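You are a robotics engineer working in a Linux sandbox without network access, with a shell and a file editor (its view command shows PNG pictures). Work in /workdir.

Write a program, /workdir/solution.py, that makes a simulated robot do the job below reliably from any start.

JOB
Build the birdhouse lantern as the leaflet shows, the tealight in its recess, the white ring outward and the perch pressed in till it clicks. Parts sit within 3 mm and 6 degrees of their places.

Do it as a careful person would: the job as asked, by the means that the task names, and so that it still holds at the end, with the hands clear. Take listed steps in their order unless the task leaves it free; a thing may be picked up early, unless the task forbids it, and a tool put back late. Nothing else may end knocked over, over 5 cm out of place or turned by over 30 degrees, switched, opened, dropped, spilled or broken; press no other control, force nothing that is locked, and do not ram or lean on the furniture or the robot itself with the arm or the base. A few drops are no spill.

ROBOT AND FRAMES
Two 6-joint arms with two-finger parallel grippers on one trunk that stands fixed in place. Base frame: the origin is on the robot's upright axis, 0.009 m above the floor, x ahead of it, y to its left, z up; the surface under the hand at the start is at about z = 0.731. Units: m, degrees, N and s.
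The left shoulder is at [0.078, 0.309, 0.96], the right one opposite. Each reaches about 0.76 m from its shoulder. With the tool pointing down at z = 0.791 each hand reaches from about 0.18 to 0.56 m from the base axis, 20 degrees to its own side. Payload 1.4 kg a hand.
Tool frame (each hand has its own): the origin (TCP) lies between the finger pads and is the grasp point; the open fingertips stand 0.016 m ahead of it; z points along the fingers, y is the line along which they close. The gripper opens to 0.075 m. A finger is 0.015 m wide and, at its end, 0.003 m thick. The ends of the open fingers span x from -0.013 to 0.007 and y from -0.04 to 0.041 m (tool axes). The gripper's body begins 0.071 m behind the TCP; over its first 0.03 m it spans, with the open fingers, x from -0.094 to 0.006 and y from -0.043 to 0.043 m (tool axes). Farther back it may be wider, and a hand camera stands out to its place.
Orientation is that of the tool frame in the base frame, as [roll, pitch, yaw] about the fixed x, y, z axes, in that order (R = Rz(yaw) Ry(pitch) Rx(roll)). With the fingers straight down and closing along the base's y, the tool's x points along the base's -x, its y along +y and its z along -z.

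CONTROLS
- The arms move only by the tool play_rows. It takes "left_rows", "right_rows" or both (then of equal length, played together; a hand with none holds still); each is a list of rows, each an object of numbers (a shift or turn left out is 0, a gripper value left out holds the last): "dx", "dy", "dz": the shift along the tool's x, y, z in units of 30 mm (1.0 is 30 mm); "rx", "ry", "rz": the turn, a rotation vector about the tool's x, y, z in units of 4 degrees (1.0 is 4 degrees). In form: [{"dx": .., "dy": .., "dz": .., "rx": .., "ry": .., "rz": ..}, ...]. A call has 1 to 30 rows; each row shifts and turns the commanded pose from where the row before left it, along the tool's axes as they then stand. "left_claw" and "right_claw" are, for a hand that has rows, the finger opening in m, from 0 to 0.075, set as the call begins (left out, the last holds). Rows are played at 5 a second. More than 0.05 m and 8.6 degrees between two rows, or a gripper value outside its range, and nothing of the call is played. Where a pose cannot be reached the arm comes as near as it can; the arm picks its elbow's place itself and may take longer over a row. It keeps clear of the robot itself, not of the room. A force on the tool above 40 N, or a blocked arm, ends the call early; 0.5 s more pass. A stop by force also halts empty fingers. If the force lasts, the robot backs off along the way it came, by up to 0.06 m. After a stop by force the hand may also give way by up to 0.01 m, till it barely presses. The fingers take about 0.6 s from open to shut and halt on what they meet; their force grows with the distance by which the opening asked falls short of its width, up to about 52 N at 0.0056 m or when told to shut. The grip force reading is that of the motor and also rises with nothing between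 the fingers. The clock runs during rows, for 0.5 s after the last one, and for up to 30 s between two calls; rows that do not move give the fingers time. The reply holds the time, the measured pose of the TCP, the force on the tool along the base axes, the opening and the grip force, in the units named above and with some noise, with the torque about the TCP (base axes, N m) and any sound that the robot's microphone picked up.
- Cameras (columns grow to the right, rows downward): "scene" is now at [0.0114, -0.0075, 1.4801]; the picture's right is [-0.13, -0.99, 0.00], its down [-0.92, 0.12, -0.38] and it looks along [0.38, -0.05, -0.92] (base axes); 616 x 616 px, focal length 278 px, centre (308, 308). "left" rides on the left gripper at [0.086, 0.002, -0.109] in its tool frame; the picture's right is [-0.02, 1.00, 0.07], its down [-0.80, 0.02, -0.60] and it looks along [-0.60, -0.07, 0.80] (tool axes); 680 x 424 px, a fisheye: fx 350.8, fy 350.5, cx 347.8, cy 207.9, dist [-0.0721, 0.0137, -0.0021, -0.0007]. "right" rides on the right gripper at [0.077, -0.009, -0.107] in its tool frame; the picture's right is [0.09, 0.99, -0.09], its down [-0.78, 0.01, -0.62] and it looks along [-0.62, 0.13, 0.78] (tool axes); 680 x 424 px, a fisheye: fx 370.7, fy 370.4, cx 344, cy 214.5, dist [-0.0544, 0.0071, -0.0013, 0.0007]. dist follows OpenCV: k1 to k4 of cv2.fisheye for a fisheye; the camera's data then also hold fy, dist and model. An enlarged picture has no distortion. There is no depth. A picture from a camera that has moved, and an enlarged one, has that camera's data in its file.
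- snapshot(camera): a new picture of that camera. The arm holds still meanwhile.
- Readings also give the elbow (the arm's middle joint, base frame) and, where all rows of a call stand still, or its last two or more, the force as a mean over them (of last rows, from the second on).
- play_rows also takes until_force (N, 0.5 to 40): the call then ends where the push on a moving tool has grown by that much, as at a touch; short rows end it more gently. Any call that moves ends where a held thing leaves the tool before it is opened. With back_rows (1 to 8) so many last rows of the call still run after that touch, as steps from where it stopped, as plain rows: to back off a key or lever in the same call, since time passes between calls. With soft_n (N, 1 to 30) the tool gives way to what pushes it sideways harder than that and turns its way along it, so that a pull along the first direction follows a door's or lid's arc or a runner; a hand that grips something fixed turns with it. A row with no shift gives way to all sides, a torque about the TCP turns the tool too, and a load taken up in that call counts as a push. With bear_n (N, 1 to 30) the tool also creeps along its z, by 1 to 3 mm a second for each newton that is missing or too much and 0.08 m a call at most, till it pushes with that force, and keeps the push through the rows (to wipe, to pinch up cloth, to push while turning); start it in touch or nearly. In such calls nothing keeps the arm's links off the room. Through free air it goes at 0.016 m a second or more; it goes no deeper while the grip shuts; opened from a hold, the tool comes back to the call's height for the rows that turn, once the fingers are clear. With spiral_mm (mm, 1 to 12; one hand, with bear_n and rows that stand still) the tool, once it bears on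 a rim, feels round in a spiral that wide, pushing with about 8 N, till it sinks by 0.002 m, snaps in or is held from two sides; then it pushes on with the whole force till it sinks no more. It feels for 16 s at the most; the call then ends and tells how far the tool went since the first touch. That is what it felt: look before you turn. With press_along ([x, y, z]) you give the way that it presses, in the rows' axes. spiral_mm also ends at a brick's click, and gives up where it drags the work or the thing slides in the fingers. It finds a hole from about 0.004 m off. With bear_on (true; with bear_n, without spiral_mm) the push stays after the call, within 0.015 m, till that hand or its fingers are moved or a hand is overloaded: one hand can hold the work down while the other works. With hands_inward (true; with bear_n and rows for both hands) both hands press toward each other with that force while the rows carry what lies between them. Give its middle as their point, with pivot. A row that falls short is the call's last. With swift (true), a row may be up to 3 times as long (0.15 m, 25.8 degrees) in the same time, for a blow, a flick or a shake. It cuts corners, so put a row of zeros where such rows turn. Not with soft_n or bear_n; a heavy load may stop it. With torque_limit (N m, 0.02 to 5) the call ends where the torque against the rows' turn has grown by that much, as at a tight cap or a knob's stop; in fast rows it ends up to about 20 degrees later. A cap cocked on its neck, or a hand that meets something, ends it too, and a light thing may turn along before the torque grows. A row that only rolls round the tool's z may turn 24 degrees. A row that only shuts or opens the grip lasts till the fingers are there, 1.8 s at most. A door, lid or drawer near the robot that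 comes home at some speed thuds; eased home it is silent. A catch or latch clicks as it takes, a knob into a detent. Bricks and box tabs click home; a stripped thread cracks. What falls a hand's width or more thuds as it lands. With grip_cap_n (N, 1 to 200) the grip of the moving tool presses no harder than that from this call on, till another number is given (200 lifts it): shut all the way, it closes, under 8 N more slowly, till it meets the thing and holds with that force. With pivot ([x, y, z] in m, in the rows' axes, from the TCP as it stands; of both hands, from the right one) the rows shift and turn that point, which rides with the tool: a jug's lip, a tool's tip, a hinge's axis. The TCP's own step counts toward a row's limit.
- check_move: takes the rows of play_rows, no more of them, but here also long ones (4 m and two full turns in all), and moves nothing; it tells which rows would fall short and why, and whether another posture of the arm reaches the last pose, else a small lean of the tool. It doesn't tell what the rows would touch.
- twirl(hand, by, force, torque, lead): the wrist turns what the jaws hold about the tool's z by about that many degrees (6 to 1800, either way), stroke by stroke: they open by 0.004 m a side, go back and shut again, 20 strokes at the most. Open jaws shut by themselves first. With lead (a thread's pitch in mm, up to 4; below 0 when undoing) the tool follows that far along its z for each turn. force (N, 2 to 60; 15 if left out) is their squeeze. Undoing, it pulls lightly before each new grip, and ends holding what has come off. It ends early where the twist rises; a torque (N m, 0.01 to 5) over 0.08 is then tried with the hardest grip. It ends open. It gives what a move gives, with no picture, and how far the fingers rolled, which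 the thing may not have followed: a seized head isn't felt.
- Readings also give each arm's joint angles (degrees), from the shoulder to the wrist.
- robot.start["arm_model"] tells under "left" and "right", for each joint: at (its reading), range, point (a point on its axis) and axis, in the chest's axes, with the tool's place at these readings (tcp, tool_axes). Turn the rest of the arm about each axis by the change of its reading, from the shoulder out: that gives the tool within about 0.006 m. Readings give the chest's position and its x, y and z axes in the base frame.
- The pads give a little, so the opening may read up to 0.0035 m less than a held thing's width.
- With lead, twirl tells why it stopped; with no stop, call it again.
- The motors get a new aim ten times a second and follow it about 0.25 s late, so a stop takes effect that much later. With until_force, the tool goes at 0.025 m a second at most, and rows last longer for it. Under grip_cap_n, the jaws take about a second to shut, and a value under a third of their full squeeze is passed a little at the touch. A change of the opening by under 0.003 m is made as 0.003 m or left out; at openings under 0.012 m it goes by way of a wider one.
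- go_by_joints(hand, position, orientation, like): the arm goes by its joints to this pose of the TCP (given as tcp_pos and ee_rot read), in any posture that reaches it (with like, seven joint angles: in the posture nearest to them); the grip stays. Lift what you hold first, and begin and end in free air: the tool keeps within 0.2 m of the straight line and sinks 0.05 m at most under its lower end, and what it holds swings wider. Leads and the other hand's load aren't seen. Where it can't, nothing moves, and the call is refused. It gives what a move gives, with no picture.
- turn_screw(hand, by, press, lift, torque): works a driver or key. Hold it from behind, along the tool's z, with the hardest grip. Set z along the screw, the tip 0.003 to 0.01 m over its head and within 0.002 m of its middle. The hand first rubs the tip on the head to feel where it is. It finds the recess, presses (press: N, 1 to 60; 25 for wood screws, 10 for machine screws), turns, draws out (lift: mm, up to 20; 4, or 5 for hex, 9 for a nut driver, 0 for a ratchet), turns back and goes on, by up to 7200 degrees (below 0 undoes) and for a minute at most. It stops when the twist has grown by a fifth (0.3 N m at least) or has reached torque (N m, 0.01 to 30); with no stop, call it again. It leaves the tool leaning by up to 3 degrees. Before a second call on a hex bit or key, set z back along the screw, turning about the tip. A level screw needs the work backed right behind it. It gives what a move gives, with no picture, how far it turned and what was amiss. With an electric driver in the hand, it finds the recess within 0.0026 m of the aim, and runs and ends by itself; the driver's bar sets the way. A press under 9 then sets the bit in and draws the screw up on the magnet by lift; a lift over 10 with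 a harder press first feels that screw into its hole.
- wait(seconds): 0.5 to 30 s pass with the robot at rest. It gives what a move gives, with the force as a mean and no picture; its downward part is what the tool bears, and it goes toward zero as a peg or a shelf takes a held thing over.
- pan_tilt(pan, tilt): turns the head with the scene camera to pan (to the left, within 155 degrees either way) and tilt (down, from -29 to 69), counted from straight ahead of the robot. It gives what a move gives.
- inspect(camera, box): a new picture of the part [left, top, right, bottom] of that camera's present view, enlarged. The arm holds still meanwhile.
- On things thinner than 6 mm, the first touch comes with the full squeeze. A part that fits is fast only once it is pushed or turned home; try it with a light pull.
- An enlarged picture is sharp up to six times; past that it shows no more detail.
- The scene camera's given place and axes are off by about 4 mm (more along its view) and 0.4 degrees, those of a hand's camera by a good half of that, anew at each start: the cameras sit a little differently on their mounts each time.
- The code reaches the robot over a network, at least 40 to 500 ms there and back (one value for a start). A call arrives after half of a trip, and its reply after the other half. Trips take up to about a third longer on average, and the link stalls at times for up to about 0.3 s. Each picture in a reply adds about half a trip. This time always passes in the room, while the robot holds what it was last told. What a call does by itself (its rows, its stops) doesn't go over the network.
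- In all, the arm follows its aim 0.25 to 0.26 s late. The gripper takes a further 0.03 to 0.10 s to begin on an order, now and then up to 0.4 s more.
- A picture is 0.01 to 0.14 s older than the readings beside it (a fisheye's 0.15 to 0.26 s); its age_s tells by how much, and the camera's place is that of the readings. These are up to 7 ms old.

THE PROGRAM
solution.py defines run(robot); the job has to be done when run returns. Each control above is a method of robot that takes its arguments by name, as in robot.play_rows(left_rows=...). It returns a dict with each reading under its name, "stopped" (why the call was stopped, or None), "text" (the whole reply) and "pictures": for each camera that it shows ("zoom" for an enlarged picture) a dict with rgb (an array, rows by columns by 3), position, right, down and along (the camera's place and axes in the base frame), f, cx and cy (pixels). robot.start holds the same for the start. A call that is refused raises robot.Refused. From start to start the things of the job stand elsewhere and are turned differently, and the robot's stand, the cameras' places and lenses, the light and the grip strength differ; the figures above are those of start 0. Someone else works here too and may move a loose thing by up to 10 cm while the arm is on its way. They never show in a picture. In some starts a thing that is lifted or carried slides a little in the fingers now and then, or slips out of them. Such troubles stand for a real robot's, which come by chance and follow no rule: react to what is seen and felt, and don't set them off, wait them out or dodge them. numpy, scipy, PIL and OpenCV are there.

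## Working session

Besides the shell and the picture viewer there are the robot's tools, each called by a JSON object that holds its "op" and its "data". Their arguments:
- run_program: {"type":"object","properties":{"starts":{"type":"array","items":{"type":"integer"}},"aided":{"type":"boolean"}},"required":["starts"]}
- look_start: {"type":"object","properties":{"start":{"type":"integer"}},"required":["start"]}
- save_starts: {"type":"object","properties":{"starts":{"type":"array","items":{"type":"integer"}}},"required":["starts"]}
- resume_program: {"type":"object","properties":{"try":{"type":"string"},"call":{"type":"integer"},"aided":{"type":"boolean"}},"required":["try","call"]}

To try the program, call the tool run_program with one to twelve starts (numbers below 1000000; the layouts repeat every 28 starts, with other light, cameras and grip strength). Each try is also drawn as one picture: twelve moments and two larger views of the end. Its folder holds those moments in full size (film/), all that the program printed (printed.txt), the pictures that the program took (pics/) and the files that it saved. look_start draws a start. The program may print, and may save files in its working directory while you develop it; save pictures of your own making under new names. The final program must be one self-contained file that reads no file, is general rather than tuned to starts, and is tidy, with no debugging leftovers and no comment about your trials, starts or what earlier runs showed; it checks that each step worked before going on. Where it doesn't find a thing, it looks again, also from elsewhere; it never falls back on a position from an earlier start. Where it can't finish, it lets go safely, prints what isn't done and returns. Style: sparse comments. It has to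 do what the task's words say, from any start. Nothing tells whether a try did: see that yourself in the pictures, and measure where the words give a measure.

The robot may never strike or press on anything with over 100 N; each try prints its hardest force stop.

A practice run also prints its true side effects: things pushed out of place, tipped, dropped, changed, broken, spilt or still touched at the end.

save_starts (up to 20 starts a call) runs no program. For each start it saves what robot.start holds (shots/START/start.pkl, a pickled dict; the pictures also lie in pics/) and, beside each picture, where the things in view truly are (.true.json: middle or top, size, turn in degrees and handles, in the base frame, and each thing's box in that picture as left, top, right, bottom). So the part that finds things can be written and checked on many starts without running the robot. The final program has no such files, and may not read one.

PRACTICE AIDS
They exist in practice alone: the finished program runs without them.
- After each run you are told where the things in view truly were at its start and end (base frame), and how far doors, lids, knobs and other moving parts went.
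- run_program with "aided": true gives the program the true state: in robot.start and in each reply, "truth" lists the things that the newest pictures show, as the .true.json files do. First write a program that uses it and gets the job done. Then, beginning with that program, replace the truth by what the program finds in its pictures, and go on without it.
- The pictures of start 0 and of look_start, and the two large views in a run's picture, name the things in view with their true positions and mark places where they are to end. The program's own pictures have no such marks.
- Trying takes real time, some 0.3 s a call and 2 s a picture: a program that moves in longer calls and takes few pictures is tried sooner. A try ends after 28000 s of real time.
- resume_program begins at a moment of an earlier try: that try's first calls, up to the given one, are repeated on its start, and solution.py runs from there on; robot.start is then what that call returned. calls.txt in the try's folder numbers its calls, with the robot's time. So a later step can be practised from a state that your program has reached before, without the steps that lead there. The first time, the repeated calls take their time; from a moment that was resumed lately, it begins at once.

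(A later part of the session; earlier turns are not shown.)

```bash
cd /workdir && sed -n 320,602p src/h_plan.py; cat tools/ed.py; cat tools/fake.sh; cat tools/brief.sh; cat exp/hook.py
```

```text
        things, rest = [t for t in self.site.things if t is not part], resting(part.kind, part.scale)[0]
        x, y, yaw = grid(np.arange(0.26, 0.57, 0.05), np.arange(-0.4, 0.41, 0.05), np.arange(0, 360, 30) * DEG).T
        spots = pose(np.c_[x, y, 0 * x + self.site.level], turn(yaw[:, None] * Z)) @ rest
        spots = spots[self.roomy(part, spots)]
        middles, radii = hand_balls(grasps.openings)
        heights = (apply(rest @ grasps.T, middles)[..., 2] - radii).min(1)

        def visits(ways, drop=0.0):
            """For each spot, the cheapest of these grasps there: its cost, its arm and its number."""
            blocked, above = np.where(heights + drop < -MOST_RAISE, np.inf, 0), shifted(spots, Z * drop)
            options = [(costs[k], arm, k) for arm, costs in ways.items() for k in cheapest(costs + blocked, 5)]
            table = np.array([np.full(len(spots), np.inf)] + [
                cost + self.cost(arm, self.approach(above @ grasps.T[k])[::2], grasps.openings[k], things)
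                for cost, arm, k in options])
            return table.min(0), [([None] + options)[i] for i in table.argmin(0)]

        down, choices = visits({arm: costs for arm, (costs, _) in picks.items()}, 0.006 * part.held)
        total = RELAY_COST + down + visits({arm: costs + grasps.costs for arm, (costs, _) in places.items()})[0]
        if not np.isfinite(total).any():
            return Plan(np.inf, part)
        _, arm, k = choices[total.argmin()]
        return Plan(total.min(), part, grasps, arm, [k], (), picks[arm][1][k], part.at(spots[total.argmin()]))

    def free_place(self, arm):
        """A place on the bench where the arm can lay its load as it holds it."""
        part, things = arm.load, self.site.standing
        options = grid(np.arange(0.26, 0.57, 0.05), np.arange(-0.4, 0.41, 0.05), range(-60, 61, 30), (50, 70, 90), (-90, 0, 90))
        T = pose(options[:, :3] * (1, 1, 0), attitudes(*options[:, 2:].T))
        points, (middles, radii) = apply(T @ part.seat, part.shape.points * part.scale), hand_balls(arm.opening + SPARE)
        rise = self.site.level - np.minimum(points[..., 2].min(1), (apply(T, middles)[..., 2] - radii).min(1) - 0.005)
        T = shifted(T, rise[:, None] * Z)
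        cost = 40 * (points[..., 2].mean(1) + rise) + 20 * ~self.roomy(part, T @ part.seat)
        cost += self.cost(arm, self.approach(T), arm.opening + SPARE, things)
        if not np.isfinite(cost.min()):
            raise Trouble(f"there is no place for the {part.kind}")
        return part.at(T[cost.argmin()] @ part.seat)

    def plan(self, part, grasps, picks, places):
        """The cheapest way to the seat: straight there, by way of the bench, or changing hands once or twice."""
        best = Plan(np.inf, part)
        for changes, arm in itertools.product(range(1 if part.kind in RELAYED[:2] else 3), self.site.arms):
            (first, skews), (last, ways) = picks[arm], places[arm.other if changes == 1 else arm]
            for cost, holds in grasps.chains(first + HANDOVER_COST * changes, last, changes, best.cost):
                if cost >= best.cost - 0.2:
                    break
                pairs = zip((arm, arm.other), holds, holds[1:])
                meetings = [self.handover(giver, grasps, a, b) for giver, a, b in pairs]
                cost += sum(extra for extra, _ in meetings)
                if cost < best.cost:
                    best = Plan(cost, part, grasps, arm, holds, [T for _, T in meetings], skews[holds[0]], *ways[holds[-1]])
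        picking, placing = (min(costs.min() for costs, _ in ways.values()) for ways in (picks, places))
        if part.kind in RELAYED and best.cost > picking + placing + RELAY_COST:
            best = min(best, self.relay(part, grasps, picks, places), key=lambda plan: plan.cost)
        return dataclasses.replace(best, placing=placing)

    def plans(self, parts, seat_groups):
        """A table of plans for taking each of these like parts to each group of seats."""
        grasps, arms = Grasps(parts[0], self.flops), self.site.arms
        things = [thing for thing in self.site.things if [thing] != parts]
        picks = [{arm: self.picks(arm, part, grasps) for arm in arms} for part in parts]
        places = [{arm: self.places(arm, seats, grasps, things) for arm in arms} for seats in seat_groups]
        return [[self.plan(part, grasps, pick, place) for place in places] for part, pick in zip(parts, picks)]

    def shifts(self, part):
        """The shifts by which a part can slide over the bench."""
        shifts = np.array([length * way for length in np.arange(0.03, 0.19, 0.03) for way in around(X, Y, 15)])
        points = part.place(part.shape.points)[:, None] + shifts * np.linspace(0, 1, 8)[:, None, None, None]
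        others = [thing for thing in self.site.things if thing is not part] + self.site.clutter
        gaps = np.min([thing.distance(points) for thing in others], (0, 2))
        return shifts[(gaps.min(0) >= np.minimum(gaps[0], 0.004)) & self.site.on_bench(part.middle + shifts)]

    def purchase(self, part, way, R, on_top):
        """Where fingertips in these attitudes touch down to slide a part that way, and the cost of that.

        The tealight is pressed beside and beyond its flame, since it tips if pressed near its leading edge.
        """
        if not on_top:
            line = np.linspace(part.middle, part.middle - 0.12 * way, 61)
            return np.r_[line[part.distance(line) < 0.009][-1, :2], self.site.level], 0
        if part.kind == "tealight":
            heading = unit(R[:, :, 2] * (1, 1, 0))
            out = unit(heading - np.cross(Z, heading) * np.sign(R[:, 2, 1:2]))
            return part.place(Z * 0.0186) + 0.0125 * out, 2 * shortfall(-out @ way, 0.2, 1)
        points = part.place(part.shape.points)
        return points[(points[:, 2] - 0.1 * norm(points - part.middle + 0.006 * way)).argmax()], 0

    def drag(self, part, shift, rather_on_top):
        """The cost of sliding a part with the shut fingers, the arm, its first pose and the force to press with."""
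        R = attitudes(*grid(range(-90, 91, 8), range(20, 81, 4), range(0, 360, 15)).T)
        options, others = [], [thing for thing in self.site.things if thing is not part]
        for arm, on_top in itertools.product(self.site.arms, (False, True)):
            points, extra = self.purchase(part, unit(shift), R, on_top)
            costs, T = self.touches(arm, R, points, -Z, self.site.things)
            costs += extra + 3 * (on_top != rather_on_top)
            if len(k := cheapest(costs, 150)):
                costs, T = costs[k], T[k]
                lenses = apply(T, arm.lens.seat[:3, 3])
                costs += 6 * np.any([thing.hides(part.middle + 0 * lenses, lenses) for thing in others], 0)
                for share, sag in itertools.product((0, 0.3, 0.6, 1), (0, 4 * DEG * on_top)):
                    cost = self.cost(arm, [shifted(swept(arm.hand, T, share * shift, sag), Z * 0.004)], 0, others)
                    costs += np.minimum(cost, 20 if sag else np.inf) / 10
                options.append((costs.min(), arm, T[costs.argmin()], 8 if on_top else 0))
        return min(options, key=lambda option: option[0], default=(np.inf, None, None, 0))

    def astray(self, rack):
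        step = gap(self.site.first_places[rack].T, rack.T)
        return abs(step[5]) > MOST_RACK_TURN or norm(step[:3]) > MOST_RACK_SHIFT

    def strain(self, part):
        """The cost of picking a part up, which is higher where few grasps will do."""
        costs = np.sort([self.picks(arm, part, plain_grasps(part.kind, part.scale))[0] for arm in self.site.arms], None)
        return min(np.minimum(costs[:4], costs[0] + 8).mean(), STUCK_COST)

    def burden(self, rack, kind, limit):
        """The cost of emptying a rack, parts of that kind first, as far as it is under the limit.

        A rack that is far from its first place should go back while there is still a part to grip it by.
        """
        parts = sorted((part for part in self.site.parts if part.parent is rack), key=lambda part: -part.origin[0])
        total = self.astray(rack) * ASTRAY_COST * (1 if parts[1:] else 3)
        for part in parts:
            if total < limit:
                total += self.strain(part) * (1 if part.kind == kind else 0.7)
        return total

    def handles(self, root):
        """Plans for gripping the posts and walls that stand in a thing, in groups."""
        for part, arm in itertools.product(self.site.riders(root), self.site.arms):
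            if part.kind in ("post", *WALLS):
                grasps = plain_grasps(part.kind, part.scale)
                costs, skews = self.picks(arm, part, grasps)
                if len(best := cheapest(costs, 60)):
                    yield [Plan(costs[k] + 2 * (part.kind == "post"), part, grasps, arm, [k], (), skews[k]) for k in best]

    def best_handle(self, root, way, handles):
        """The plan for taking the root along the way by the best of the handles."""
        best, home = Plan(np.inf, root), root.seat
        for plans in handles:
            part, grasps, k = plans[0].part, plans[0].grasps, [plan.holds[0] for plan in plans]
            costs = np.array([plan.cost for plan in plans])
            for root.seat in way[2::2]:
                costs += self.cost(plans[0].arm, self.approach(part.T @ grasps.T[k])[::2], grasps.openings[k], self.site.things) / 2
            root.seat = home
            if costs.min() < best.cost:
                best = dataclasses.replace(plans[costs.argmin()], cost=costs.min(), seat=root.at(way[-1]))
        return best

    def stands_firm(self, root, T):
        """Whether the thing would have support to every side of its middle at T."""
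        feet = apply(T, root.shape.edges[root.shape.edges[:, 0, 2] < 0.001, 0] * root.scale)
        feet = feet[self.site.on_bench(feet, 0.02)] - T[:3, 3]
        return np.inner(feet, around(X, Y, 20)).max(0, initial=0).min() > 0.02

    def in_way(self, root, way):
        """The things that the root would meet if it slid along the way."""
        others = [thing for thing in self.site.things if root not in thing.chain] + self.site.clutter
        gaps = np.min([thing.distance(apply(way, root.shape.points * root.scale)) for thing in others], 2)
        return {others[k].chain[-1] for k in np.flatnonzero(gaps.min(1) < min(gaps[:, 0].min(), 0.004))}

    def shove(self, root, burden, movable):
        """The plan for sliding a rack or the floor over the bench, if that lessens the burden enough."""
        first, home, handles = self.site.first_places.get(root, root).T, root.seat, list(self.handles(root))
        (lengths, fan, yaws), best, choice = SHOVES[root.kind], burden(np.inf) - SHOVE_COST, None
        shifts = [0 * X] + [length / 1000 * way for length in lengths for way in around(X, Y, fan)]
        goals = [shifted(first @ upright(0 * Z, yaw * DEG), shift)
                 for shift in shifts for yaw in np.r_[0, yaws, np.negative(yaws)]]
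        efforts = [norm(gap(home, T) * np.repeat([20, 2], 3)) + 4 * sum(alike(T, old, 0.004) for old in self.goals) ** 2
                   for T in goals]
        for effort, goal in sorted(zip(efforts, goals), key=lambda entry: entry[0]):
            way = slide_way(home, goal)
            if effort < best and self.stands_firm(root, goal) and (blockers := self.in_way(root, way)) <= movable:
                effort += sum(SHOVE_COST + len(self.site.riders(thing)) for thing in blockers)
                with self.site.without(blockers):
                    root.seat = way[-1]
                    cost, root.seat = effort + burden(best - effort), home
                    if cost < best and cost + (plan := self.best_handle(root, way, handles)).cost / 3 < best:
                        best, choice = cost + plan.cost / 3, plan
        return choice

    def escapes(self, arm, q, strays):
        """The posture q, others with the hand higher, nearer, drawn back or swung out, and so many roomy ones."""
        tool, (swing, lift) = tool_at(arm.hand, q), np.eye(6)[:2] * DEG
        inward = unit((arm_base(arm.hand) - tool[:3, 3]) * (1, 1, 0))
        poses = shifted(tool, np.array([5 * Z, 11 * Z, 16 * Z, 6 * Z + 8 * inward, 14 * (Z + inward), -8 * tool[:3, 2]]) / 100)
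        postures = [q, *joints_of(arm.hand, poses[joint_room(arm.hand, poses) > 0])[0], q - 15 * lift, q - 35 * lift,
                    q + (25 * SIDE[arm.hand] - 0.3 * q[0] / DEG) * swing]
        if strays:
            steps = np.random.default_rng(0).normal(0, 16 * DEG, (400, 6))
            steps = steps[joint_room(arm.hand, tool_at(arm.hand, q + steps)) > 0]
            room = [self.clearance(arm, tool_at(arm.hand, q + share * steps)) - 0.04 * share for share in (0.15, 0.4, 0.7, 1)]
            postures += list(q + steps[cheapest(-np.min(room, 0), strays)])
        return postures

    def ways(self, arm, start, goal):
        """Sequences of postures from start to goal, the plain and short ones first."""
        for strays in (0, 6):
            ways = [np.array([start, a, b, goal])
                    for a, b in itertools.product(self.escapes(arm, start, strays), self.escapes(arm, goal, strays))]
            ways += [np.array([start, a, (a + b) / 2 - np.eye(6)[1] * 30 * DEG, b, goal]) for _, a, b, _ in ways]
            yield from sorted(ways, key=lambda way: norm(np.diff(way, axis=0) * (1, 1, 1, 0.5, 0.5, 0.2)).sum())

    def route(self, arm, T):
        """Commanded poses that take the tool to T clear of everything. After a snag, the shortest ways are left out."""
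        trials, ends = [], [joints_of(arm.hand, read)[0] for read in (arm.aim, arm.setting(T))]
        for way in itertools.islice(self.ways(arm, *ends), 10 * self.snags[arm], None):
            path = joint_path(arm.hand, way)
            trials.append((self.safety(arm, path, T), path))
            if trials[-1][0] > 0:
                break
        safety, path = best_first(trials)[0]
        if safety < -0.02:
            raise Trouble(f"no clear way for the {arm.hand} hand")
        return path[1:]

    def clearance(self, arm, T):
        """The free space around the arm and its load for each pose of its tool."""
        things = [thing for thing in self.site.things if thing is not arm.load] + [arm.other]
        gaps = np.minimum(self.gaps(arm, T, arm.opening, things)[0].min(1), own_room(arm.hand, T))
        if arm.load:
            points = apply(T @ arm.load.seat, arm.load.shape.points * arm.load.scale)
            gaps = np.minimum(gaps, self.distance(points, things).min(1))
        return gaps

    def safety(self, arm, path, end):
        """By how much the path keeps more than the wanted distance, which is less near its ends."""
        dense = np.concatenate([nudged(path[:-1], gap(path[:-1], path[1:]) * t)[:, None] for t in (0, 0.5)], 1)
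        dense = np.concatenate([dense.reshape(-1, 4, 4), path[-1:]])
        T = nudged(dense, np.linspace(gap(path[0], arm.T), gap(path[-1], end), len(dense)))
        gaps = self.clearance(arm, T)
        travelled = np.r_[0, np.cumsum(norm(gap(T[:-1], T[1:]) * np.repeat([1, 0.06], 3)))]
        first, last = np.minimum(gaps, 0.7 * gaps)[[0, -1]]
        wanted = np.minimum(first + 0.15 * travelled, last + 0.15 * (travelled[-1] - travelled))
        wanted = np.minimum(wanted - 0.003, 0.03)
        return (gaps - wanted).min() - 0.02 * (gaps < np.minimum(wanted, 0.003)).any()

    def lookout(self, arm, focus, stations):
        """A pose out of the other arm's way from which the arm's camera sees the focus."""
        side, eye = SIDE[arm.hand], self.site.head.origin
        swing, out, up, veer, roll = grid(np.arange(0, 81, 16) * DEG * side, (0.17, 0.24, 0.32), (-0.04, 0.02, 0.09),
                                          (-0.5, 0, 0.5), np.arange(0, 360, 30) * DEG).T
        points = arm_base(arm.hand) + np.c_[out * np.cos(swing), out * np.sin(swing), up]
        z = unit(focus - points)
        y = unit(np.cross(Z, z))
        R = np.stack([np.cross(y, z), y, z], -1) @ turn(roll[:, None] * Z) @ turn(veer[:, None] * X + 0.35 * Y)
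        T = np.concatenate([[arm.T], pose(points, R)])
        cost = posture_cost(arm.hand, T) + 2 * norm(T[:, :3, 3] - focus) + np.r_[-0.4, abs(veer)]
        sight = unit(apply(inverse(T), focus) - arm.lens.seat[:3, 3])
        cost += 5 * ((sight[:, 0] < -0.5) | (sight[:, 0] > -0.12) | (sight[:, 2] < 0.75))
        T, cost = T[np.isfinite(cost)], cost[np.isfinite(cost)]
        lenses = apply(T, arm.lens.seat[:3, 3])
        cost += np.any([part.hides(focus + 0 * lenses, lenses) for part in self.site.parts], 0)
        middles, radii = hand_balls(WIDE_OPEN)
        few, (limbs, girths) = (radii > 0.005) | (np.arange(len(radii)) % 5 == 0), limb_balls(arm.hand, T)
        points, radii = np.concatenate([apply(T, middles[few]), limbs[:, 4:]], 1), np.r_[radii[few], girths[4:]]
        others = np.concatenate([apply(stations, middles[few]), limb_balls(arm.other.hand, stations)[0][:, 7:]], 1)
        cost += 4 * shortfall((KDTree(others.reshape(-1, 3)).query(points)[0] - radii).min(1), 0.06, 0.16)
        cost += 3 * shortfall((self.distance(points, self.site.things) - radii).min(1), 0.02, 0.045)
        for ray in unit(np.r_[stations[:, :3, 3], [focus]] - eye):
            cost += 0.6 * shortfall((norm(np.cross(points - eye, ray)) - radii).min(1) + 0.05, 0, 0.12)
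        if not np.isfinite(cost.min()):
            raise Trouble(f"no free place for the {arm.hand} hand")
        return T[cost.argmin()]


@functools.cache
def meeting_poses(hand):
    """Tool poses at which this hand can offer a part to the other."""
    side = SIDE[hand]
    options = grid((0.32, 0.4), [0], (0.96, 1.03), np.arange(20, 140, 20) * -side, range(-20, 61, 20), range(0, 360, 30))
    T = pose(options[:, :3], attitudes(*options[:, 3:].T))
    return T[(posture_cost(hand, T) < 0.5) & (apply(T, -WRIST_TO_TCP)[:, 1] * side > 0.07)]


def joint_path(hand, postures):
    """Tool poses along straight lines between the postures, no farther apart than a row may be."""
    path = [tool_at(hand, postures[:1])]
    for a, b in zip(postures, postures[1:]):
        poses = tool_at(hand, np.linspace(a, b, 13))
        steps = gap(poses[:-1], poses[1:]) * 12
        count = int(np.ceil(max(norm(steps[:, :3]).max() / 0.04, norm(steps[:, 3:]).max() / (7.5 * DEG)) - 1e-6))
        if count:
            path.append(tool_at(hand, np.linspace(a, b, count + 1)[1:]))
    return np.concatenate(path + [tool_at(hand, postures[-1:])])
def sub(path, old, new):
    path='/workdir/'+path if not path.startswith('/') else path
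    s=open(path).read(); assert s.count(old)==1, (path, old[:80], s.count(old)); open(path,'w').write(s.replace(old,new))

def cut(path,a,b,new):
    s=open('/workdir/'+path).read(); assert s.count(a)==1,(a,s.count(a)); i=s.index(a); j=s.index(b,i); open('/workdir/'+path,'w').write(s[:i]+new+s[j:])
J='src/i_job.py'; P='src/h_plan.py'; S='src/g_site.py'; F='src/f_find.py'; R='src/e_robot.py'
#!/bin/bash
cd /workdir; python3 tmp/fake.py $(seq 0 13) "$@" > tmp/o1 2>&1 & python3 tmp/fake.py $(seq 14 27) "$@" > tmp/o2 2>&1; wait; cat tmp/o1 tmp/o2
sed -E 's/ [tplegrb]( [tplegrb])* / /g; s/ sl[12]\)/)/g; s/ [a-z]{2}:[lr]>*[12]\.[0-9]\([^)]*\)//g'

# ================================================================ dev hooks
import pickle, time, traceback, copyreg
np.set_printoptions(precision=4, suppress=True, linewidth=200)
def mm(g): return '[%.1f %.1f %.1f | %.1f %.1f %.1f]'%(*(g[:3]*1000),*(g[3:6]/DEG))
def freeze(o,memo):
    if isinstance(o,(Body,Errors,Site,Job,Planner,Clutter,Survey)):
        if id(o) in memo: return memo[id(o)][0]
        d={'__c':type(o).__name__}; memo[id(o)]=(d,o)
        for k,v in o.__dict__.items():
            if k in('robot','colours','shape','mishaps','traces','map') or k=='tiles' or k=='first_survey' and not memo.get('full'): continue
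            d[k]=cv2.imencode('.jpg',v,[1,96,cv2.IMWRITE_JPEG_SAMPLING_FACTOR,cv2.IMWRITE_JPEG_SAMPLING_FACTOR_444] if o.dist is None and (o.f[0]>340 or o.size[0]!=616) else [1,10])[1] if k=='rgb' else freeze(v,memo)
        return d
    if isinstance(o,(list,tuple)): return type(o)(freeze(v,memo) for v in o)
    if isinstance(o,dict): return {'__d':freeze(list(o.items()),memo)}
    return o
def thaw(d,memo,robot=None):
    if isinstance(d,dict) and '__c' in d:
        if id(d) in memo: return memo[id(d)]
        o=memo[id(d)]=object.__new__(globals()[d['__c']])
        for k,v in d.items():
            if k!='__c': setattr(o,k,thaw(v,memo,robot))
        if isinstance(o,View): View.__init__(o,cv2.imdecode(o.rgb,1),o.seat,o.f,o.centre,o.dist,o.parent)
        if isinstance(o,Part): o.__dict__={**Part(o.kind,o.seat).__dict__,**o.__dict__}
        if isinstance(o,(Arm,Site)): o.robot=robot
        if isinstance(o,Planner): o.__dict__.setdefault('goals',[]); o.snags=collections.Counter()
        if isinstance(o,Clutter): o.parent=None
        if isinstance(o,Site): o.__dict__.setdefault('clutter',[])
        if isinstance(o,Job): o.mishaps=(Trouble,); o.__dict__.setdefault('order',list(ORDER)); o.drags=collections.Counter(o.drags if isinstance(o.drags,dict) else {}); o.hunts=collections.Counter()
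        return o
    if isinstance(d,(list,tuple)): return type(d)(thaw(v,memo,robot) for v in d)
    if isinstance(d,dict): return dict(thaw(d['__d'],memo,robot))
    return d
LOG={'n':0,'calls':0,'t0':time.time(),'job':None}
def wrap_method(cls,name,before=None,after=None):
    old=getattr(cls,name)
    def new(self,*a,**k):
        c=before(self,*a,**k) if before else None
        r=old(self,*a,**k)
        if after: after(self,r,c,*a,**k)
        return r
    setattr(cls,name,new)
def short(p): return p.kind[:3]+('R' if 'rack' in p.kind else '')+('*' if isinstance(p.parent,Arm) else '')
def hooks():
    import builtins; f=open('log.txt','w'); globals()['print']=lambda *a,**k: builtins.print(*a,**{**k,'file':f,'flush':True})
    def sb(s,*a,**k):
        LOG['n']+=1; pickle.dump(freeze((LOG['job'],a),{}),open('look%03d.pkl'%LOG['n'],'wb')); return [x.T for x in s.arms],{p:p.seat for p in s.parts}
    def sa(s,r,c,views,parts,unsure,*a):
        print(' L%d c%d'%(LOG['n'],LOG['calls']),''.join(v.chain[-1].hand[0] if v.parent else 's' for v in views),' '.join('%s%.0f'%(short(p),q*100) for p,q in r.items()),
              *[x.hand[0]+mm(gap(T,x.T)) for x,T in zip(s.arms,c[0]) if norm(gap(T,x.T)[:3])>.0015],*[short(p)+mm(gap(c[1][p],p.seat)) for p in parts if p in c[1] and (p in unsure or norm(gap(c[1][p],p.seat)[:3])>.0012)])
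    wrap_method(Site,'study',sb,sa)
    wrap_method(Site,'register',None,lambda s,r,c,v,*a:r or print('  view dropped',v.chain[-1].hand if v.parent else 'scene'))
    def pa(s,p,c,*a):
        G=p.grasps.T[p.holds]; pit=lambda T:round(np.degrees(np.arctan2(-T[2,0],-T[2,2])))
        print('PLAN c%d t%.0f cpu%.0f'%(LOG['calls'],time.time()-LOG['t0'],time.process_time()),p.part.kind,'%.1f'%p.cost,p.arm.hand,(p.grasps.contacts[p.holds]*1000).round().tolist(),'pitch',pit(p.part.T@G[0]),pit(p.seat.T@G[-1]),'skew','%d/%d'%tuple(np.round(p.skew/DEG)),'slide',p.slide,(p.seat.seat[:2,3]*1000).round(),'' if p.seat.parent else 'RELAY')
    for name in ('step','review','press'): wrap_method(Job,name,lambda s,*a:pickle.dump(freeze((s,a),{'full':1}),open('job%03d.pkl'%LOG['calls'],'wb')))
    wrap_method(Job,'fetch',lambda s,p:pa(s,p,0))
    wrap_method(Job,'drag',lambda s,arm,root,T,shift,f:(print('DRAG c%d'%LOG['calls'],root.kind,arm.hand,(shift*1000).round()[:2],'%dN'%f),root.T)[1],lambda s,r,c,arm,root,*a:print('dragged',mm(gap(c,root.T))))
    def ha(s,m,c,part,scene): print('HUNT c%d'%LOG['calls'],part.kind,*LOG.pop('sight',[]),*((m.parent and m.parent.kind,(m.middle*1000).round(),'lean %.0f'%(lean_of(m.T)/DEG),'askew'*m.askew) if m else ['NONE']),'%.0fs'%(time.process_time()-c))
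    wrap_method(Job,'hunt',lambda *a:time.process_time(),ha)
    def sightings(s,part,old=Survey.sightings):
        LOG.setdefault('sight',[]).append('/')
        for b in old(s,part): LOG['sight'].append('%.0f'%(100*max([q for q,_ in b],default=0))); yield b
    Survey.sightings=sightings
    wrap_method(Job,'centre_roof',None,lambda s,*a:print('ROOF off %.1f'%((s.site.all_of('roof')[0].origin-s.floor.origin)@s.floor.T[:3,1]*1000)))
    wrap_method(Job,'lay_aside',lambda s,a:print('ASIDE c%d'%LOG['calls'],a.load.kind))
    xy=lambda g:'(%.0f %.0f %.0f)'%(*g[:2]*1000,g[5]/DEG)
    wrap_method(Job,'shove',lambda s,p:(print('SHOVE c%d'%LOG['calls'],p.seat.kind,p.part.kind[:3],p.arm.hand[0],'%.1f'%p.cost,xy(gap(s.site.first_places[p.part.chain[-1]].T,p.seat.T))),p.part.chain[-1])[1],lambda s,_,r,p:print('shoved',xy(gap(s.site.first_places[r].T,r.T))))
    def wa(s,r,c,arm,seat,*a,**k):
        part=arm.load; way=way_out(seat); F=np.column_stack([np.cross(Z, way), Z, way]) if part.kind == "perch" else seat.T[:3, :3]
        miss=r
        print('   miss',*(((miss-way*depth_of(seat))@F)*1000).round(1).tolist(),(gap(seat.T, part.T)[3:]@F/DEG).round(1).tolist(),(arm.force@F).round().astype(int).tolist())
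    wrap_method(Job,'watch',None,wa)
    wrap_method(Arm,'grip',None,lambda s,r,c,o,*a:o==0 and print('  grip c%d %.1f mm %.1f N'%(LOG['calls'],s.opening*1000,r[s.hand+'_grasp_force'])))
    wrap_method(Job,'__init__',lambda s,*a:LOG.update(job=s))
class Spy:
    def __init__(self,robot): self.r=robot; self.start=robot.start; self.Refused=robot.Refused
    def __getattr__(self,n):
        def call(**k):
            r=getattr(self.r,n)(**k); LOG['calls']+=1
            if n=='play_rows': LOG.setdefault('trace',{})[LOG['calls']]={**{k:v for k,v in r.items() if k not in('pictures','text')},**{a.hand+'_aim':a.aim for a in LOG['job'].site.arms}}
            odd=[l for l in r['text'].split('\n') if not l.startswith(('time','left_','right_','chest','head','left joints','right joints','stops so far')) and l.strip()] if n=='play_rows' else []
            if r['stopped'] or odd: print('  !c%d'%LOG['calls'],' '.join(odd).replace('approached as far as the arm can','')[:260])
            return r
        return call
def resumed(robot,path):
    o=thaw(pickle.load(open('/workdir/runs/'+path,'rb')),{},Spy(robot)); job=o[0] if isinstance(o,tuple) else o; LOG['job']=job
    for a in job.site.arms: a.note(robot.start)
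    return job
def dump_end(job): pickle.dump(LOG.get('trace'),open('trace.pkl','wb')); pickle.dump(freeze(job,{'full':1}),open('end.pkl','wb')); print('END calls',LOG['calls'],'scale %.3f level %.4f'%(job.site.scale,job.site.level))
def oops():
    import sys; e=sys.exc_info()[1]; print('TROUBLE',e) if isinstance(e,Trouble) else print(traceback.format_exc()[-500:])
def run(robot):
    hooks(); job=Job(Spy(robot)); job.mishaps=(Trouble,); globals().update(MOST_SETBACKS=9,MOST_REPEATS=2)
    try: job.prepare(); job.build(); job.tidy()
    except Exception: oops()
    try: job.stand_down()
    except Exception: oops()
    print('UNDONE',job.undone()); dump_end(job)
```

```bash
cd /workdir && cp -r src old/src_v13 && cat src/b_shape.py | sed -n 85,166p; grep -n "FACINGS" -A12 src/f_find.py | head -80; cat tools/look.py
```

```text
        return np.r_[self.points, lattice[Delaunay(self.edges[:, 0]).find_simplex(lattice) >= 0]]

    def distance(self, points):
        d = np.min([p.distance(points) for p in self.solids], 0)
        return np.max([d] + [-p.distance(points, p.low[2] == self.solids[0].low[2]) for p in self.cuts], 0)

    def hides(self, points, eye):
        hidden = np.zeros(len(points), bool)
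        for prism in self.solids:
            enter, leave = prism.chords(points, eye - points)
            k = np.flatnonzero((leave > enter) & ~hidden)
            if len(k):
                t = enter[k, None] + (leave - enter)[k, None] * np.linspace(0.02, 0.98, 42 if prism.slender else 14)
                probes = points[k, None] + t[..., None] * (eye - points)[k, None]
                hidden[k] = self.distance(probes).min(1) < -2.5e-4
        return hidden


class Part(Body):
    """A thing in the room. Its shape has the nominal size, which scale turns into the real one."""

    def __init__(self, kind, seat, scale=1.0, parent=None):
        super().__init__(seat, parent)
        self.kind, self.shape, self.scale = kind, SHAPES[kind], scale
        self.home, self.lodged, self.haunts, self.signs = None, seat, [], np.zeros(3)
        self.lost = self.askew = False

    @property
    def held(self):
        return isinstance(self.parent, Arm)

    def lodge(self, parent, seat, home=None):
        """Gives the part a new place. The old one is noted as a haunt, where it may turn up again."""
        if self.held:
            self.parent.load = None
        elif not self.lost:
            self.haunts.append(Body(self.seat, self.parent))
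        self.parent, self.seat, self.lodged, self.home = parent, seat, seat, home
        self.lost = self.askew = False
        if self.held:
            parent.load = self

    def lose(self, fall=0.0):
        self.lodge(None, shifted(self.T, -Z * fall))
        self.lost = True

    def at(self, T):
        return Part(self.kind, T, self.scale)

    def rescale(self, factor, eye):
        """Changes size and distance together, so that the part looks the same from eye."""
        centre = np.zeros(3) if self.parent else eye
        self.seat, self.scale = shifted(self.seat, (self.seat[:3, 3] - centre) * (factor - 1)), self.scale * factor
        if self.home is not None:
            self.home = pose(self.home[:3, 3] * factor, self.home[:3, :3])

    def place(self, local):
        return apply(self.T, np.asarray(local) * self.scale)

    def local(self, points):
        T = self.T
        return (points - T[:3, 3]) @ (T[:3, :3] / self.scale)

    def distance(self, points, within=0.09):
        """Distances to the surface, as far as they are within that range."""
        local = self.local(points)
        near = np.all((local > self.shape.low - within) & (local < self.shape.high + within), -1)
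        found = np.full(near.shape, within)
        if near.any():
            found[near] = np.minimum(self.shape.distance(local[near]) * self.scale, within)
        return found

    def hides(self, points, eye):
        return self.shape.hides(self.local(points), self.local(eye))

    @property
    def corners(self):
        return self.place(self.shape.corners)

    @property
    def middle(self):
        return self.corners.mean(0)
138:FACINGS = {"post": face_grooves, "entrance wall": face_ring}
139-
140-
141-class Clutter(Body):
142-    """The brightly painted pieces of other kits that a survey shows, taken as low lumps."""
143-
144-    def __init__(self, survey):
145-        super().__init__(np.eye(4))
146-        view, self.top = survey.map.shrunk(0.25), survey.level + 0.034
147-        painted = paint_map(view.rgb, "red") + paint_map(view.rgb, "teal") > 0.9
148-        points = view.on_level(np.argwhere(painted)[:, ::-1], survey.level + 0.015)
149-        for blocker, offset in itertools.product(survey.blockers, np.c_[ring(0.02, sides=5), np.full(5, -0.014)]):
150-            points = points[~blocker.hides(points + offset, view.origin) & (blocker.distance(points) > 0.015)]
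--
243:        if part.kind in FACINGS and FACINGS[part.kind](part, self.tiles, [part, *self.blockers]):
244-            score = self.refine(part, sigmas)
245-        return score * self.openness(part) * (self.whiteness(part) if part.kind == "tealight" else 1), part
246-
247-    def find(self, kind, scale, rests=(np.eye(4),), enough=LIKELY):
248-        """Matches for a thing of that kind in one of these resting poses, each with its likeness, the best first."""
249-        models = [Part(kind, upright(Z * self.level, yaw * DEG) @ rest, scale)
250-                  for rest in rests for yaw in range(0, 360 if lean_of(rest) else SYMMETRY.get(kind, 360), 30)]
251-        matches = []
252-        for by_colour in (True, False) if kind in PATCHES else (False,):
253-            found = []
254-            for model in models:
255-                shifts, spread = self.seeds(model, by_colour)
"look.py run(start no. or folder) n... [raw] [big] [full] : replays looks with the present code"
import os; os.path.exists("/workdir/tmp/a.png") and os.remove("/workdir/tmp/a.png")
exec(open('/workdir/tools/dev.py').read())
ims=[]; A=sys.argv[2:]; size=800 if 'big' in A else 520
for n in [a for a in A if a.isdigit()]:
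    job,(views,parts,unsure,*more)=load_look(sys.argv[1],n); s=job.site
    r=s.study(views,parts,unsure,*more) if 'raw' not in A else {}
    print(n,' '.join('%s%.0f'%(short(p),q*100) for p,q in r.items()))
    for v in views:
        ts=s.tracks(v,parts)
        for t in ts: t.search(0.0003); t.misses()
        print('   ',v.chain[-1].hand[0] if v.parent else 's',' '.join('%s %.0f/%.0f/%.0f'%(short(t.part),t.support*100,t.paint()*100,t.extent*1000) for t in ts))
        ims.append(overlay(v,[] if 'bare' in A else parts,[*s.things,*s.arms],size=size,crop=False if 'full' in A else (unsure if 'near' in A else parts),pad=40))
mont(ims,'/workdir/tmp/a.png',min(len(ims),2 if size>600 else 3))
```

```bash
cd /workdir && grep -n "PLAN.*perch" runs/068_start389/log.txt; awk '/PLAN.*perch/{f=1} f' runs/068_start389/log.txt | cut -c1-200 | head -120
```

```text
231:PLAN c729 t1563 cpu105 perch 2.9 right [[-34.0, 0.0, 0.0]] pitch 0 0 skew 0/0 slide 0 [ 0. -2.] 
265:PLAN c831 t1804 cpu118 perch 4.3 right [[-31.0, -0.0, 1.0]] pitch 22 1 skew 0/0 slide 0 [ 0. -2.] 
269:PLAN c845 t1909 cpu175 perch 11.2 right [[-34.0, 0.0, 0.0]] pitch 40 40 skew 0/0 slide 0.0 [ 310. -300.] RELAY
275:PLAN c856 t1932 cpu176 perch 7.5 right [[-18.0, -0.0, 5.0]] pitch 40 40 skew 0/0 slide 0.0 [ 310. -300.] RELAY
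278:PLAN c867 t1965 cpu186 perch 6.3 right [[-34.0, 0.0, 0.0]] pitch -20 -18 skew 0/0 slide 0 [ 0. -2.] 
349:PLAN c1106 t2861 cpu212 perch 4.9 right [[-34.0, 0.0, 2.0]] pitch 22 -23 skew 0/0 slide 0 [ 0. -2.] 
PLAN c729 t1563 cpu105 perch 2.9 right [[-34.0, 0.0, 0.0]] pitch 0 0 skew 0/0 slide 0 [ 0. -2.] 
 L122 c732 r per90 r[0.1 -1.5 -0.3 | -0.4 -0.1 -0.1] per[0.0 0.8 0.1 | 0.0 0.0 -0.0]
 L123 c734 r per92
  grip c737 16.0 mm 49.9 N
 L124 c739 r per*86 per*[-1.7 -0.1 0.0 | -0.1 -1.0 -0.2]
 L125 c744 slr flo93 gab92 ent98 low86 low88 pos95 pos98 pos96 pos96 tea79 per*89 r[0.3 -0.7 1.3 | 0.2 0.0 -0.2] per*[0.5 -0.2 -1.3 | -0.1 0.5 -0.1]
  grip c746 0.0 mm 34.0 N
 L126 c750 slr flo92 gab93 ent97 low84 low88 pos94 pos92 pos97 pos94 tea78 per*80 l[2.0 1.1 -0.5 | 0.6 -0.2 -0.7]
   miss [-0.0, 1.1, 22.0] [0.2, 0.4, 0.3] [-1, 1, 1]
 L127 c756 slr flo92 gab94 ent96 low84 low89 pos95 pos96 pos96 pos97 tea79 per*77
   miss [-0.0, -0.9, 3.5] [-0.3, 0.1, 0.1] [1, -3, 3]
 L128 c765 lr flo68 gab71 ent73 low72 low75 pos85 pos63 pos91 pos93 tea62 r[0.9 -2.3 -1.0 | 0.1 0.6 -0.6]
   miss [-0.1, -1.4, -0.8] [0.9, 0.5, -0.1] [1, 0, 4]
 L129 c770 slr flo87 gab90 ent96 low81 low92 pos95 pos97 pos96 pos97 tea73 per*80 r[-0.5 1.4 0.9 | -0.0 0.0 0.1]
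   miss [-0.4, 0.8, 1.0] [-1.2, -0.1, -0.1] [-1, 2, -2]
 L130 c779 lr flo74 gab74 ent71 low70 low82 pos92 pos67 pos88 pos97 tea58 r[1.2 -2.9 -1.6 | -0.1 0.5 -0.6]
   miss [-1.5, -2.4, -0.2] [0.8, 0.1, -0.0] [2, -1, 4]
 L131 c785 slr flo89 gab90 ent97 low80 low89 pos96 pos97 pos92 pos97 tea78 per*86
   miss [0.0, 0.3, 3.9] [-1.4, -0.3, 0.1] [0, 1, 0]
 L132 c790 lr flo69 gab69 ent52 low63 low71 pos83 pos53 pos68 pos86 tea45 r[0.4 -1.7 -1.4 | -0.2 -0.2 0.1]
   miss [0.4, -3.7, -1.5] [1.4, 0.6, -0.2] [2, -2, 3]
 L133 c793 lr flo66 gab72 ent51 low65 low63 pos75 pos23 pos62 pos84 tea31 r[-0.7 -1.8 -0.8 | 0.7 0.3 0.3] low[0.2 2.0 0.0 | -0.0 0.0 0.1]
   miss [-0.4, -2.4, -2.9] [0.9, -0.2, -0.3] [2, -2, 4]
 L134 c797 lr flo68 gab67 ent64 low46 low26 pos76 pos37 pos68 pos78 tea40 l[1.3 2.2 -0.8 | 0.4 0.2 0.5] r[2.1 -2.2 -1.5 | -0.6 -1.1 0.2] flo[-2.3 1.0 0.0 | -0.0 -0.0 -0.5]
   miss [0.2, -3.5, -2.2] [1.2, 0.6, -0.2] [2, -3, 7]
 L135 c802 lr flo63 gab69 ent82 low52 low35 pos82 pos40 pos81 pos78 tea45 l[1.3 3.0 -2.5 | 0.3 0.5 0.9] r[4.2 -3.8 -1.0 | -0.9 -1.4 -0.3] flo[-2.2 1.6 0.0 | -0.0 -0.0 -0.7] low[-0.1 -1.2 -0.0 | 0.0 -0
   miss [-0.3, -3.6, -1.8] [-0.1, 0.6, 0.0] [2, -2, 11]
 L136 c807 lr flo70 gab67 ent85 low69 low35 pos89 pos73 pos89 pos82 tea56 l[1.3 4.8 -3.3 | 0.5 0.8 1.2] r[5.3 -6.3 0.0 | -0.5 -1.6 -0.5] flo[-1.3 1.7 0.0 | -0.0 -0.0 -0.1]
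   miss [-1.1, -2.8, -2.2] [-0.5, 0.3, -0.1] [-2, -1, 17]
 L137 c812 lr flo66 gab66 ent89 low65 low38 pos85 pos76 pos83 pos80 tea60 l[0.3 5.6 -4.9 | 0.6 0.9 1.3] r[7.1 -8.3 0.9 | -0.6 -1.8 -0.9] flo[-0.7 1.5 0.0 | -0.0 -0.0 -0.1]
   miss [-0.3, -3.1, -2.5] [-0.2, 0.2, -0.3] [-3, 1, 23]
 L138 c817 lr flo64 gab64 ent88 low68 low81 pos84 pos75 pos89 pos82 tea69 l[-1.5 6.1 -5.9 | 0.8 1.1 0.9] r[9.6 -10.8 0.8 | -0.4 -0.7 -2.3]
   miss [1.1, -4.5, -2.2] [-0.6, 0.0, -0.2] [-1, 0, 29]
Setback: the perch did not click
PLAN c831 t1804 cpu118 perch 4.3 right [[-31.0, -0.0, 1.0]] pitch 22 1 skew 0/0 slide 0 [ 0. -2.] 
  !c833 heard: thud stopped in row 15 (right hand): the held thing left the tool; the commanded pose is now the measured one
Setback: the perch slipped out of the fingers
HUNT c845 perch / 6 49 56 12 30 13 / 0 85 None [612. -94. 740.] lean 0  49s
PLAN c845 t1909 cpu175 perch 11.2 right [[-34.0, 0.0, 0.0]] pitch 40 40 skew 0/0 slide 0.0 [ 310. -300.] RELAY
 L139 c849 r per44 r[-2.8 -0.9 -3.6 | -0.1 0.8 -0.5] per[11.2 -0.0 -0.2 | -0.0 0.0 8.4]
 L140 c851 r per41 r[-1.4 1.1 -0.1 | 0.3 0.4 -0.1]
  grip c854 15.7 mm 50.1 N
 L141 c856 r per*64 per*[-8.8 -0.4 9.3 | -0.0 -0.1 -0.1]
Setback: the perch does not sit in the hand as planned
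PLAN c856 t1932 cpu176 perch 7.5 right [[-18.0, -0.0, 5.0]] pitch 40 40 skew 0/0 slide 0.0 [ 310. -300.] RELAY
 L142 c860 slr flo96 per*64 per*[-0.6 0.1 0.7 | 0.4 -0.0 -0.2]
 L143 c867 sr per49 per[0.9 0.4 -0.0 | -0.0 0.0 0.7]
PLAN c867 t1965 cpu186 perch 6.3 right [[-34.0, 0.0, 0.0]] pitch -20 -18 skew 0/0 slide 0 [ 0. -2.] 
 L144 c871 sr per54 per[6.1 11.3 0.0 | -0.0 -0.0 -0.7]
 L145 c873 r per39
  grip c876 15.7 mm 50.2 N
 L146 c878 r per*42 per*[0.7 -0.5 -1.2 | 0.2 -1.0 -1.1]
 L147 c883 slr flo93 gab92 ent96 low87 low96 pos94 pos97 pos97 pos95 tea79 per*66 l[-0.9 -1.2 1.1 | -0.5 0.7 0.1] r[-0.2 2.0 1.6 | -0.2 -0.2 0.0] per*[-0.1 -0.2 -0.4 | 0.1 1.3 -0.5]
  grip c885 0.0 mm 34.1 N
 L148 c889 slr flo92 gab92 ent97 low86 low95 pos90 pos93 pos96 pos95 tea80 per*65 l[1.8 1.5 -0.2 | -0.1 -0.1 -0.1]
   miss [1.6, 3.6, 19.8] [-0.5, 0.1, 0.2] [-2, 1, -3]
 L149 c896 slr flo91 gab93 ent97 low87 low95 pos88 pos91 pos97 pos96 tea80 per*45 l[1.2 2.0 -0.5 | 0.0 0.0 0.3] r[0.3 -2.4 -0.8 | 0.0 0.2 -0.3]
   miss [-1.4, 0.3, 7.1] [0.4, 0.0, 0.0] [3, -2, 3]
  !c903 stopped in row 6 (right hand): the force on the tool changed by as much as was asked; the commanded pose now lies on the row's line, as far along as the tool got
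 L150 c907 lr flo81 gab55 ent28 low51 low64 pos21 pos64 pos85 pos59 per*48 l[-2.6 -2.3 -0.1 | 0.3 -0.4 -2.3] r[-1.5 -0.0 -0.8 | -0.1 0.1 0.4] flo[-4.7 1.0 0.0 | 0.0 -0.0 0.2]
   miss [0.6, 0.2, 3.8] [0.8, -0.7, -0.2] [2, -1, 3]
 L151 c912 slr flo88 gab64 ent75 low89 low88 pos73 pos90 pos94 pos90 tea69 per*43 r[0.4 0.4 -1.5 | 0.2 0.9 -0.3] flo[2.4 0.8 0.0 | -0.0 -0.0 -0.9] gab[1.6 -0.4 -0.0 | 1.3 0.1 0.4]
   miss [-1.9, -2.0, 3.8] [0.8, 0.2, -0.2] [4, -3, 5]
  !c919 stopped in row 8 (right hand): the force on the tool changed by as much as was asked; the commanded pose now lies on the row's line, as far along as the tool got
 L152 c923 lr flo91 gab71 ent87 low65 low21 pos57 pos78 pos90 pos83 per*50 l[-0.9 -1.4 0.2 | -0.1 -0.1 -0.8] r[0.7 -2.3 -5.3 | -1.5 1.4 -1.2] flo[-2.7 1.1 0.0 | 0.0 -0.0 -0.6]
   miss [2.2, -5.8, 4.0] [-1.3, 0.6, 1.0] [2, -1, 4]
 L153 c930 slr flo91 gab91 ent96 low90 low87 pos75 pos90 pos97 pos92 tea79 per*47 flo[1.7 1.5 0.0 | 0.0 0.0 0.8]
   miss [-2.8, -0.7, 5.5] [1.0, -0.2, 0.1] [2, -2, 4]
  !c937 stopped in row 5 (right hand): the force on the tool changed by as much as was asked; the commanded pose now lies on the row's line, as far along as the tool got
 L154 c941 lr flo82 gab69 ent75 low15 low50 pos61 pos79 pos94 pos85 per*45 r[-0.2 -1.7 -1.6 | 0.1 1.3 -0.7] flo[-2.0 1.8 0.0 | -0.0 -0.0 -0.0]
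   miss [-0.6, -2.3, 4.1] [-2.1, -0.6, 0.4] [2, -1, 4]
 L155 c948 slr flo88 gab91 ent97 low90 low85 pos74 pos90 pos97 pos91 tea76 per*46
   miss [-1.6, -0.4, 5.3] [1.2, -0.1, 0.1] [1, 0, 2]
  !c955 stopped in row 7 (right hand): the force on the tool changed by as much as was asked; the commanded pose now lies on the row's line, as far along as the tool got
 L156 c959 lr flo84 gab75 ent71 low38 low54 pos68 pos81 pos88 pos90 per*51 r[0.7 -1.2 -1.5 | -0.3 0.8 -0.6] flo[-2.3 1.6 0.0 | -0.0 -0.0 -0.3]
   miss [0.9, -2.1, 4.2] [-2.1, -0.5, 0.6] [2, -1, 4]
 L157 c965 slr flo85 gab90 ent97 low86 low88 pos65 pos91 pos96 pos91 tea77 per*50 flo[1.2 0.4 -0.0 | -0.0 0.0 0.5]
   miss [0.1, -0.4, 5.3] [0.4, -0.2, 0.0] [-1, 1, -3]
  !c970 stopped in row 6 (right hand): the force on the tool changed by as much as was asked; the commanded pose now lies on the row's line, as far along as the tool got
 L158 c974 lr flo87 gab70 ent64 low38 low58 pos58 pos79 pos91 pos88 per*57 r[0.8 -2.3 -2.7 | -0.3 1.1 -0.9] flo[-2.1 1.9 0.0 | -0.0 -0.0 -0.0]
   miss [0.7, -0.7, 4.2] [-1.9, -1.1, 0.7] [3, -2, 5]
 L159 c980 slr flo86 gab92 ent97 low82 low89 pos63 pos89 pos93 pos88 tea74 per*50
   miss [-0.6, -0.5, 5.4] [0.4, 0.3, -0.3] [-3, 2, -3]
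 L160 c989 lr flo86 gab68 ent75 low38 low36 pos68 pos80 pos90 pos86 per*51 r[1.3 -2.3 -2.7 | -0.4 0.8 -0.8] flo[-3.3 1.2 0.0 | -0.0 -0.0 -0.6]
   miss [-0.5, -3.0, 4.2] [-1.0, 0.1, 0.5] [3, -1, 7]
 L161 c996 slr flo89 gab89 ent69 low85 low83 pos78 pos90 pos94 pos73 tea72 per*46 r[0.9 -0.8 -2.4 | -0.1 0.8 -0.5]
   miss [-1.5, -3.0, 4.4] [0.5, -1.6, -0.6] [1, -1, 2]
 L162 c1005 lr flo82 gab68 ent67 low46 low28 pos59 pos81 pos88 pos66 per*63 l[1.7 0.2 0.2 | -0.0 -0.1 0.5] r[2.6 -0.5 1.9 | 0.1 -2.6 0.8] flo[-0.7 2.9 0.0 | -0.0 0.0 1.1]
   miss [1.0, 1.3, 1.7] [-0.7, -1.0, 0.5] [1, 0, 8]
 L163 c1012 slr flo86 gab89 ent96 low84 low84 pos70 pos89 pos96 pos83 tea77 per*53 r[-0.1 0.1 1.8 | 0.1 -0.6 0.5] flo[-1.6 -0.2 -0.0 | 0.0 -0.0 0.0] ent[-1.6 0.2 0.0 | -0.7 -0.0 -0.6]
   miss [1.4, 1.3, 5.2] [0.9, 1.3, 0.5] [-2, 0, -2]
  !c1019 stopped in row 2 (right hand): the force on the tool changed by as much as was asked; the commanded pose now lies on the row's line, as far along as the tool got
 L164 c1023 lr flo84 gab67 ent87 low34 low70 pos67 pos87 pos96 pos86 per*51 flo[-1.4 -0.1 0.0 | -0.0 -0.0 -0.7] ent[1.3 -0.2 -0.0 | 0.8 0.0 0.8]
   miss [-0.2, -0.9, 4.1] [-1.6, -0.3, 0.2] [2, -2, 4]
 L165 c1030 slr flo89 gab89 ent97 low88 low81 pos71 pos89 pos94 pos96 tea78 per*51 low[0.3 1.4 0.0 | -0.0 0.0 0.0]
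   miss [1.5, -1.0, 4.9] [0.9, 0.6, 0.0] [1, -1, 2]
  !c1037 stopped in row 3 (right hand): the force on the tool changed by as much as was asked; the commanded pose now lies on the row's line, as far along as the tool got
 L166 c1041 lr flo87 gab72 ent80 low82 low78 pos73 pos85 pos95 pos88 per*47 flo[-1.0 0.9 0.0 | -0.0 -0.0 -0.7]
   miss [0.4, -1.4, 5.6] [-0.2, 0.5, -0.0] [3, -1, 5]
 L167 c1047 slr flo88 gab89 ent95 low91 low84 pos78 pos90 pos96 pos94 tea75 per*50
   miss [0.3, -0.8, 5.2] [0.4, -0.4, -0.4] [3, -2, 2]
  !c1054 stopped in row 4 (right hand): the force on the tool changed by as much as was asked; the commanded pose now lies on the row's line, as far along as the tool got
 L168 c1058 lr flo82 gab68 ent72 low64 low75 pos77 pos80 pos93 pos81 per*45 r[0.2 -1.6 -0.7 | -0.0 0.6 -0.4] flo[-1.0 1.1 0.0 | -0.0 -0.0 -0.3]
   miss [0.7, 0.1, 5.2] [-0.0, -0.1, 0.3] [0, 0, 3]
 L169 c1063 slr flo89 gab91 ent96 low90 low84 pos77 pos91 pos96 pos94 tea69 per*46
   miss [-0.0, 0.6, 5.4] [0.1, -0.1, -0.0] [-2, 2, -2]
 L170 c1072 lr flo74 gab67 ent82 low40 low28 pos66 pos79 pos94 pos83 per*60 r[2.3 0.7 0.7 | -0.3 -3.1 1.1] flo[-2.4 3.5 0.0 | -0.0 0.0 0.3]
   miss [-1.2, 2.3, 1.6] [-0.5, -1.0, 0.5] [3, -2, 7]
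 L171 c1079 slr flo87 gab89 ent95 low90 low75 pos92 pos95 pos90 tea72 per*49 flo[-1.4 -0.4 -0.0 | 0.0 -0.0 -0.8]
   miss [1.4, 1.4, 5.2] [0.6, 1.8, 0.0] [-2, 2, 0]
  !c1086 stopped in row 7 (right hand): the force on the tool changed by as much as was asked; the commanded pose now lies on the row's line, as far along as the tool got
 L172 c1090 lr flo83 gab70 ent77 low42 low87 pos83 pos92 pos89 per*52 r[0.2 -0.8 -1.7 | -0.1 0.8 -0.5] flo[-2.9 1.4 0.0 | -0.0 -0.0 -0.1] ent[1.2 -0.3 0.0 | 1.4 0.0 0.7]
   miss [1.3, -7.2, 4.3] [-2.3, -1.7, 0.5] [-1, -1, 1]
Setback: the perch does not go in
Setback: the left arm met something on its way
  !c1097 left hand out of reach, : row 2 (row 2: joint 4 at its end (1 is at the shoulder); short by 0.01 m and 0.0 degrees)
Setback: the left arm met something on its way
HUNT c1106 bird / 18 92 None [407.  56. 739.] lean 90  2s
PLAN c1106 t2861 cpu212 perch 4.9 right [[-34.0, 0.0, 2.0]] pitch 22 -23 skew 0/0 slide 0 [ 0. -2.] 
 L173 c1111 slr flo95 gab93 ent94 low91 low90 pos94 pos98 pos96 pos96 tea72 per*63 l[-1.1 -2.0 1.1 | -0.5 0.8 0.1] r[-0.7 2.3 1.1 | -0.3 -0.4 0.2] gab[-1.5 0.1 0.1 | 0.4 -0.0 0.0] ent[-1.3 0.4 0.0 | -
```

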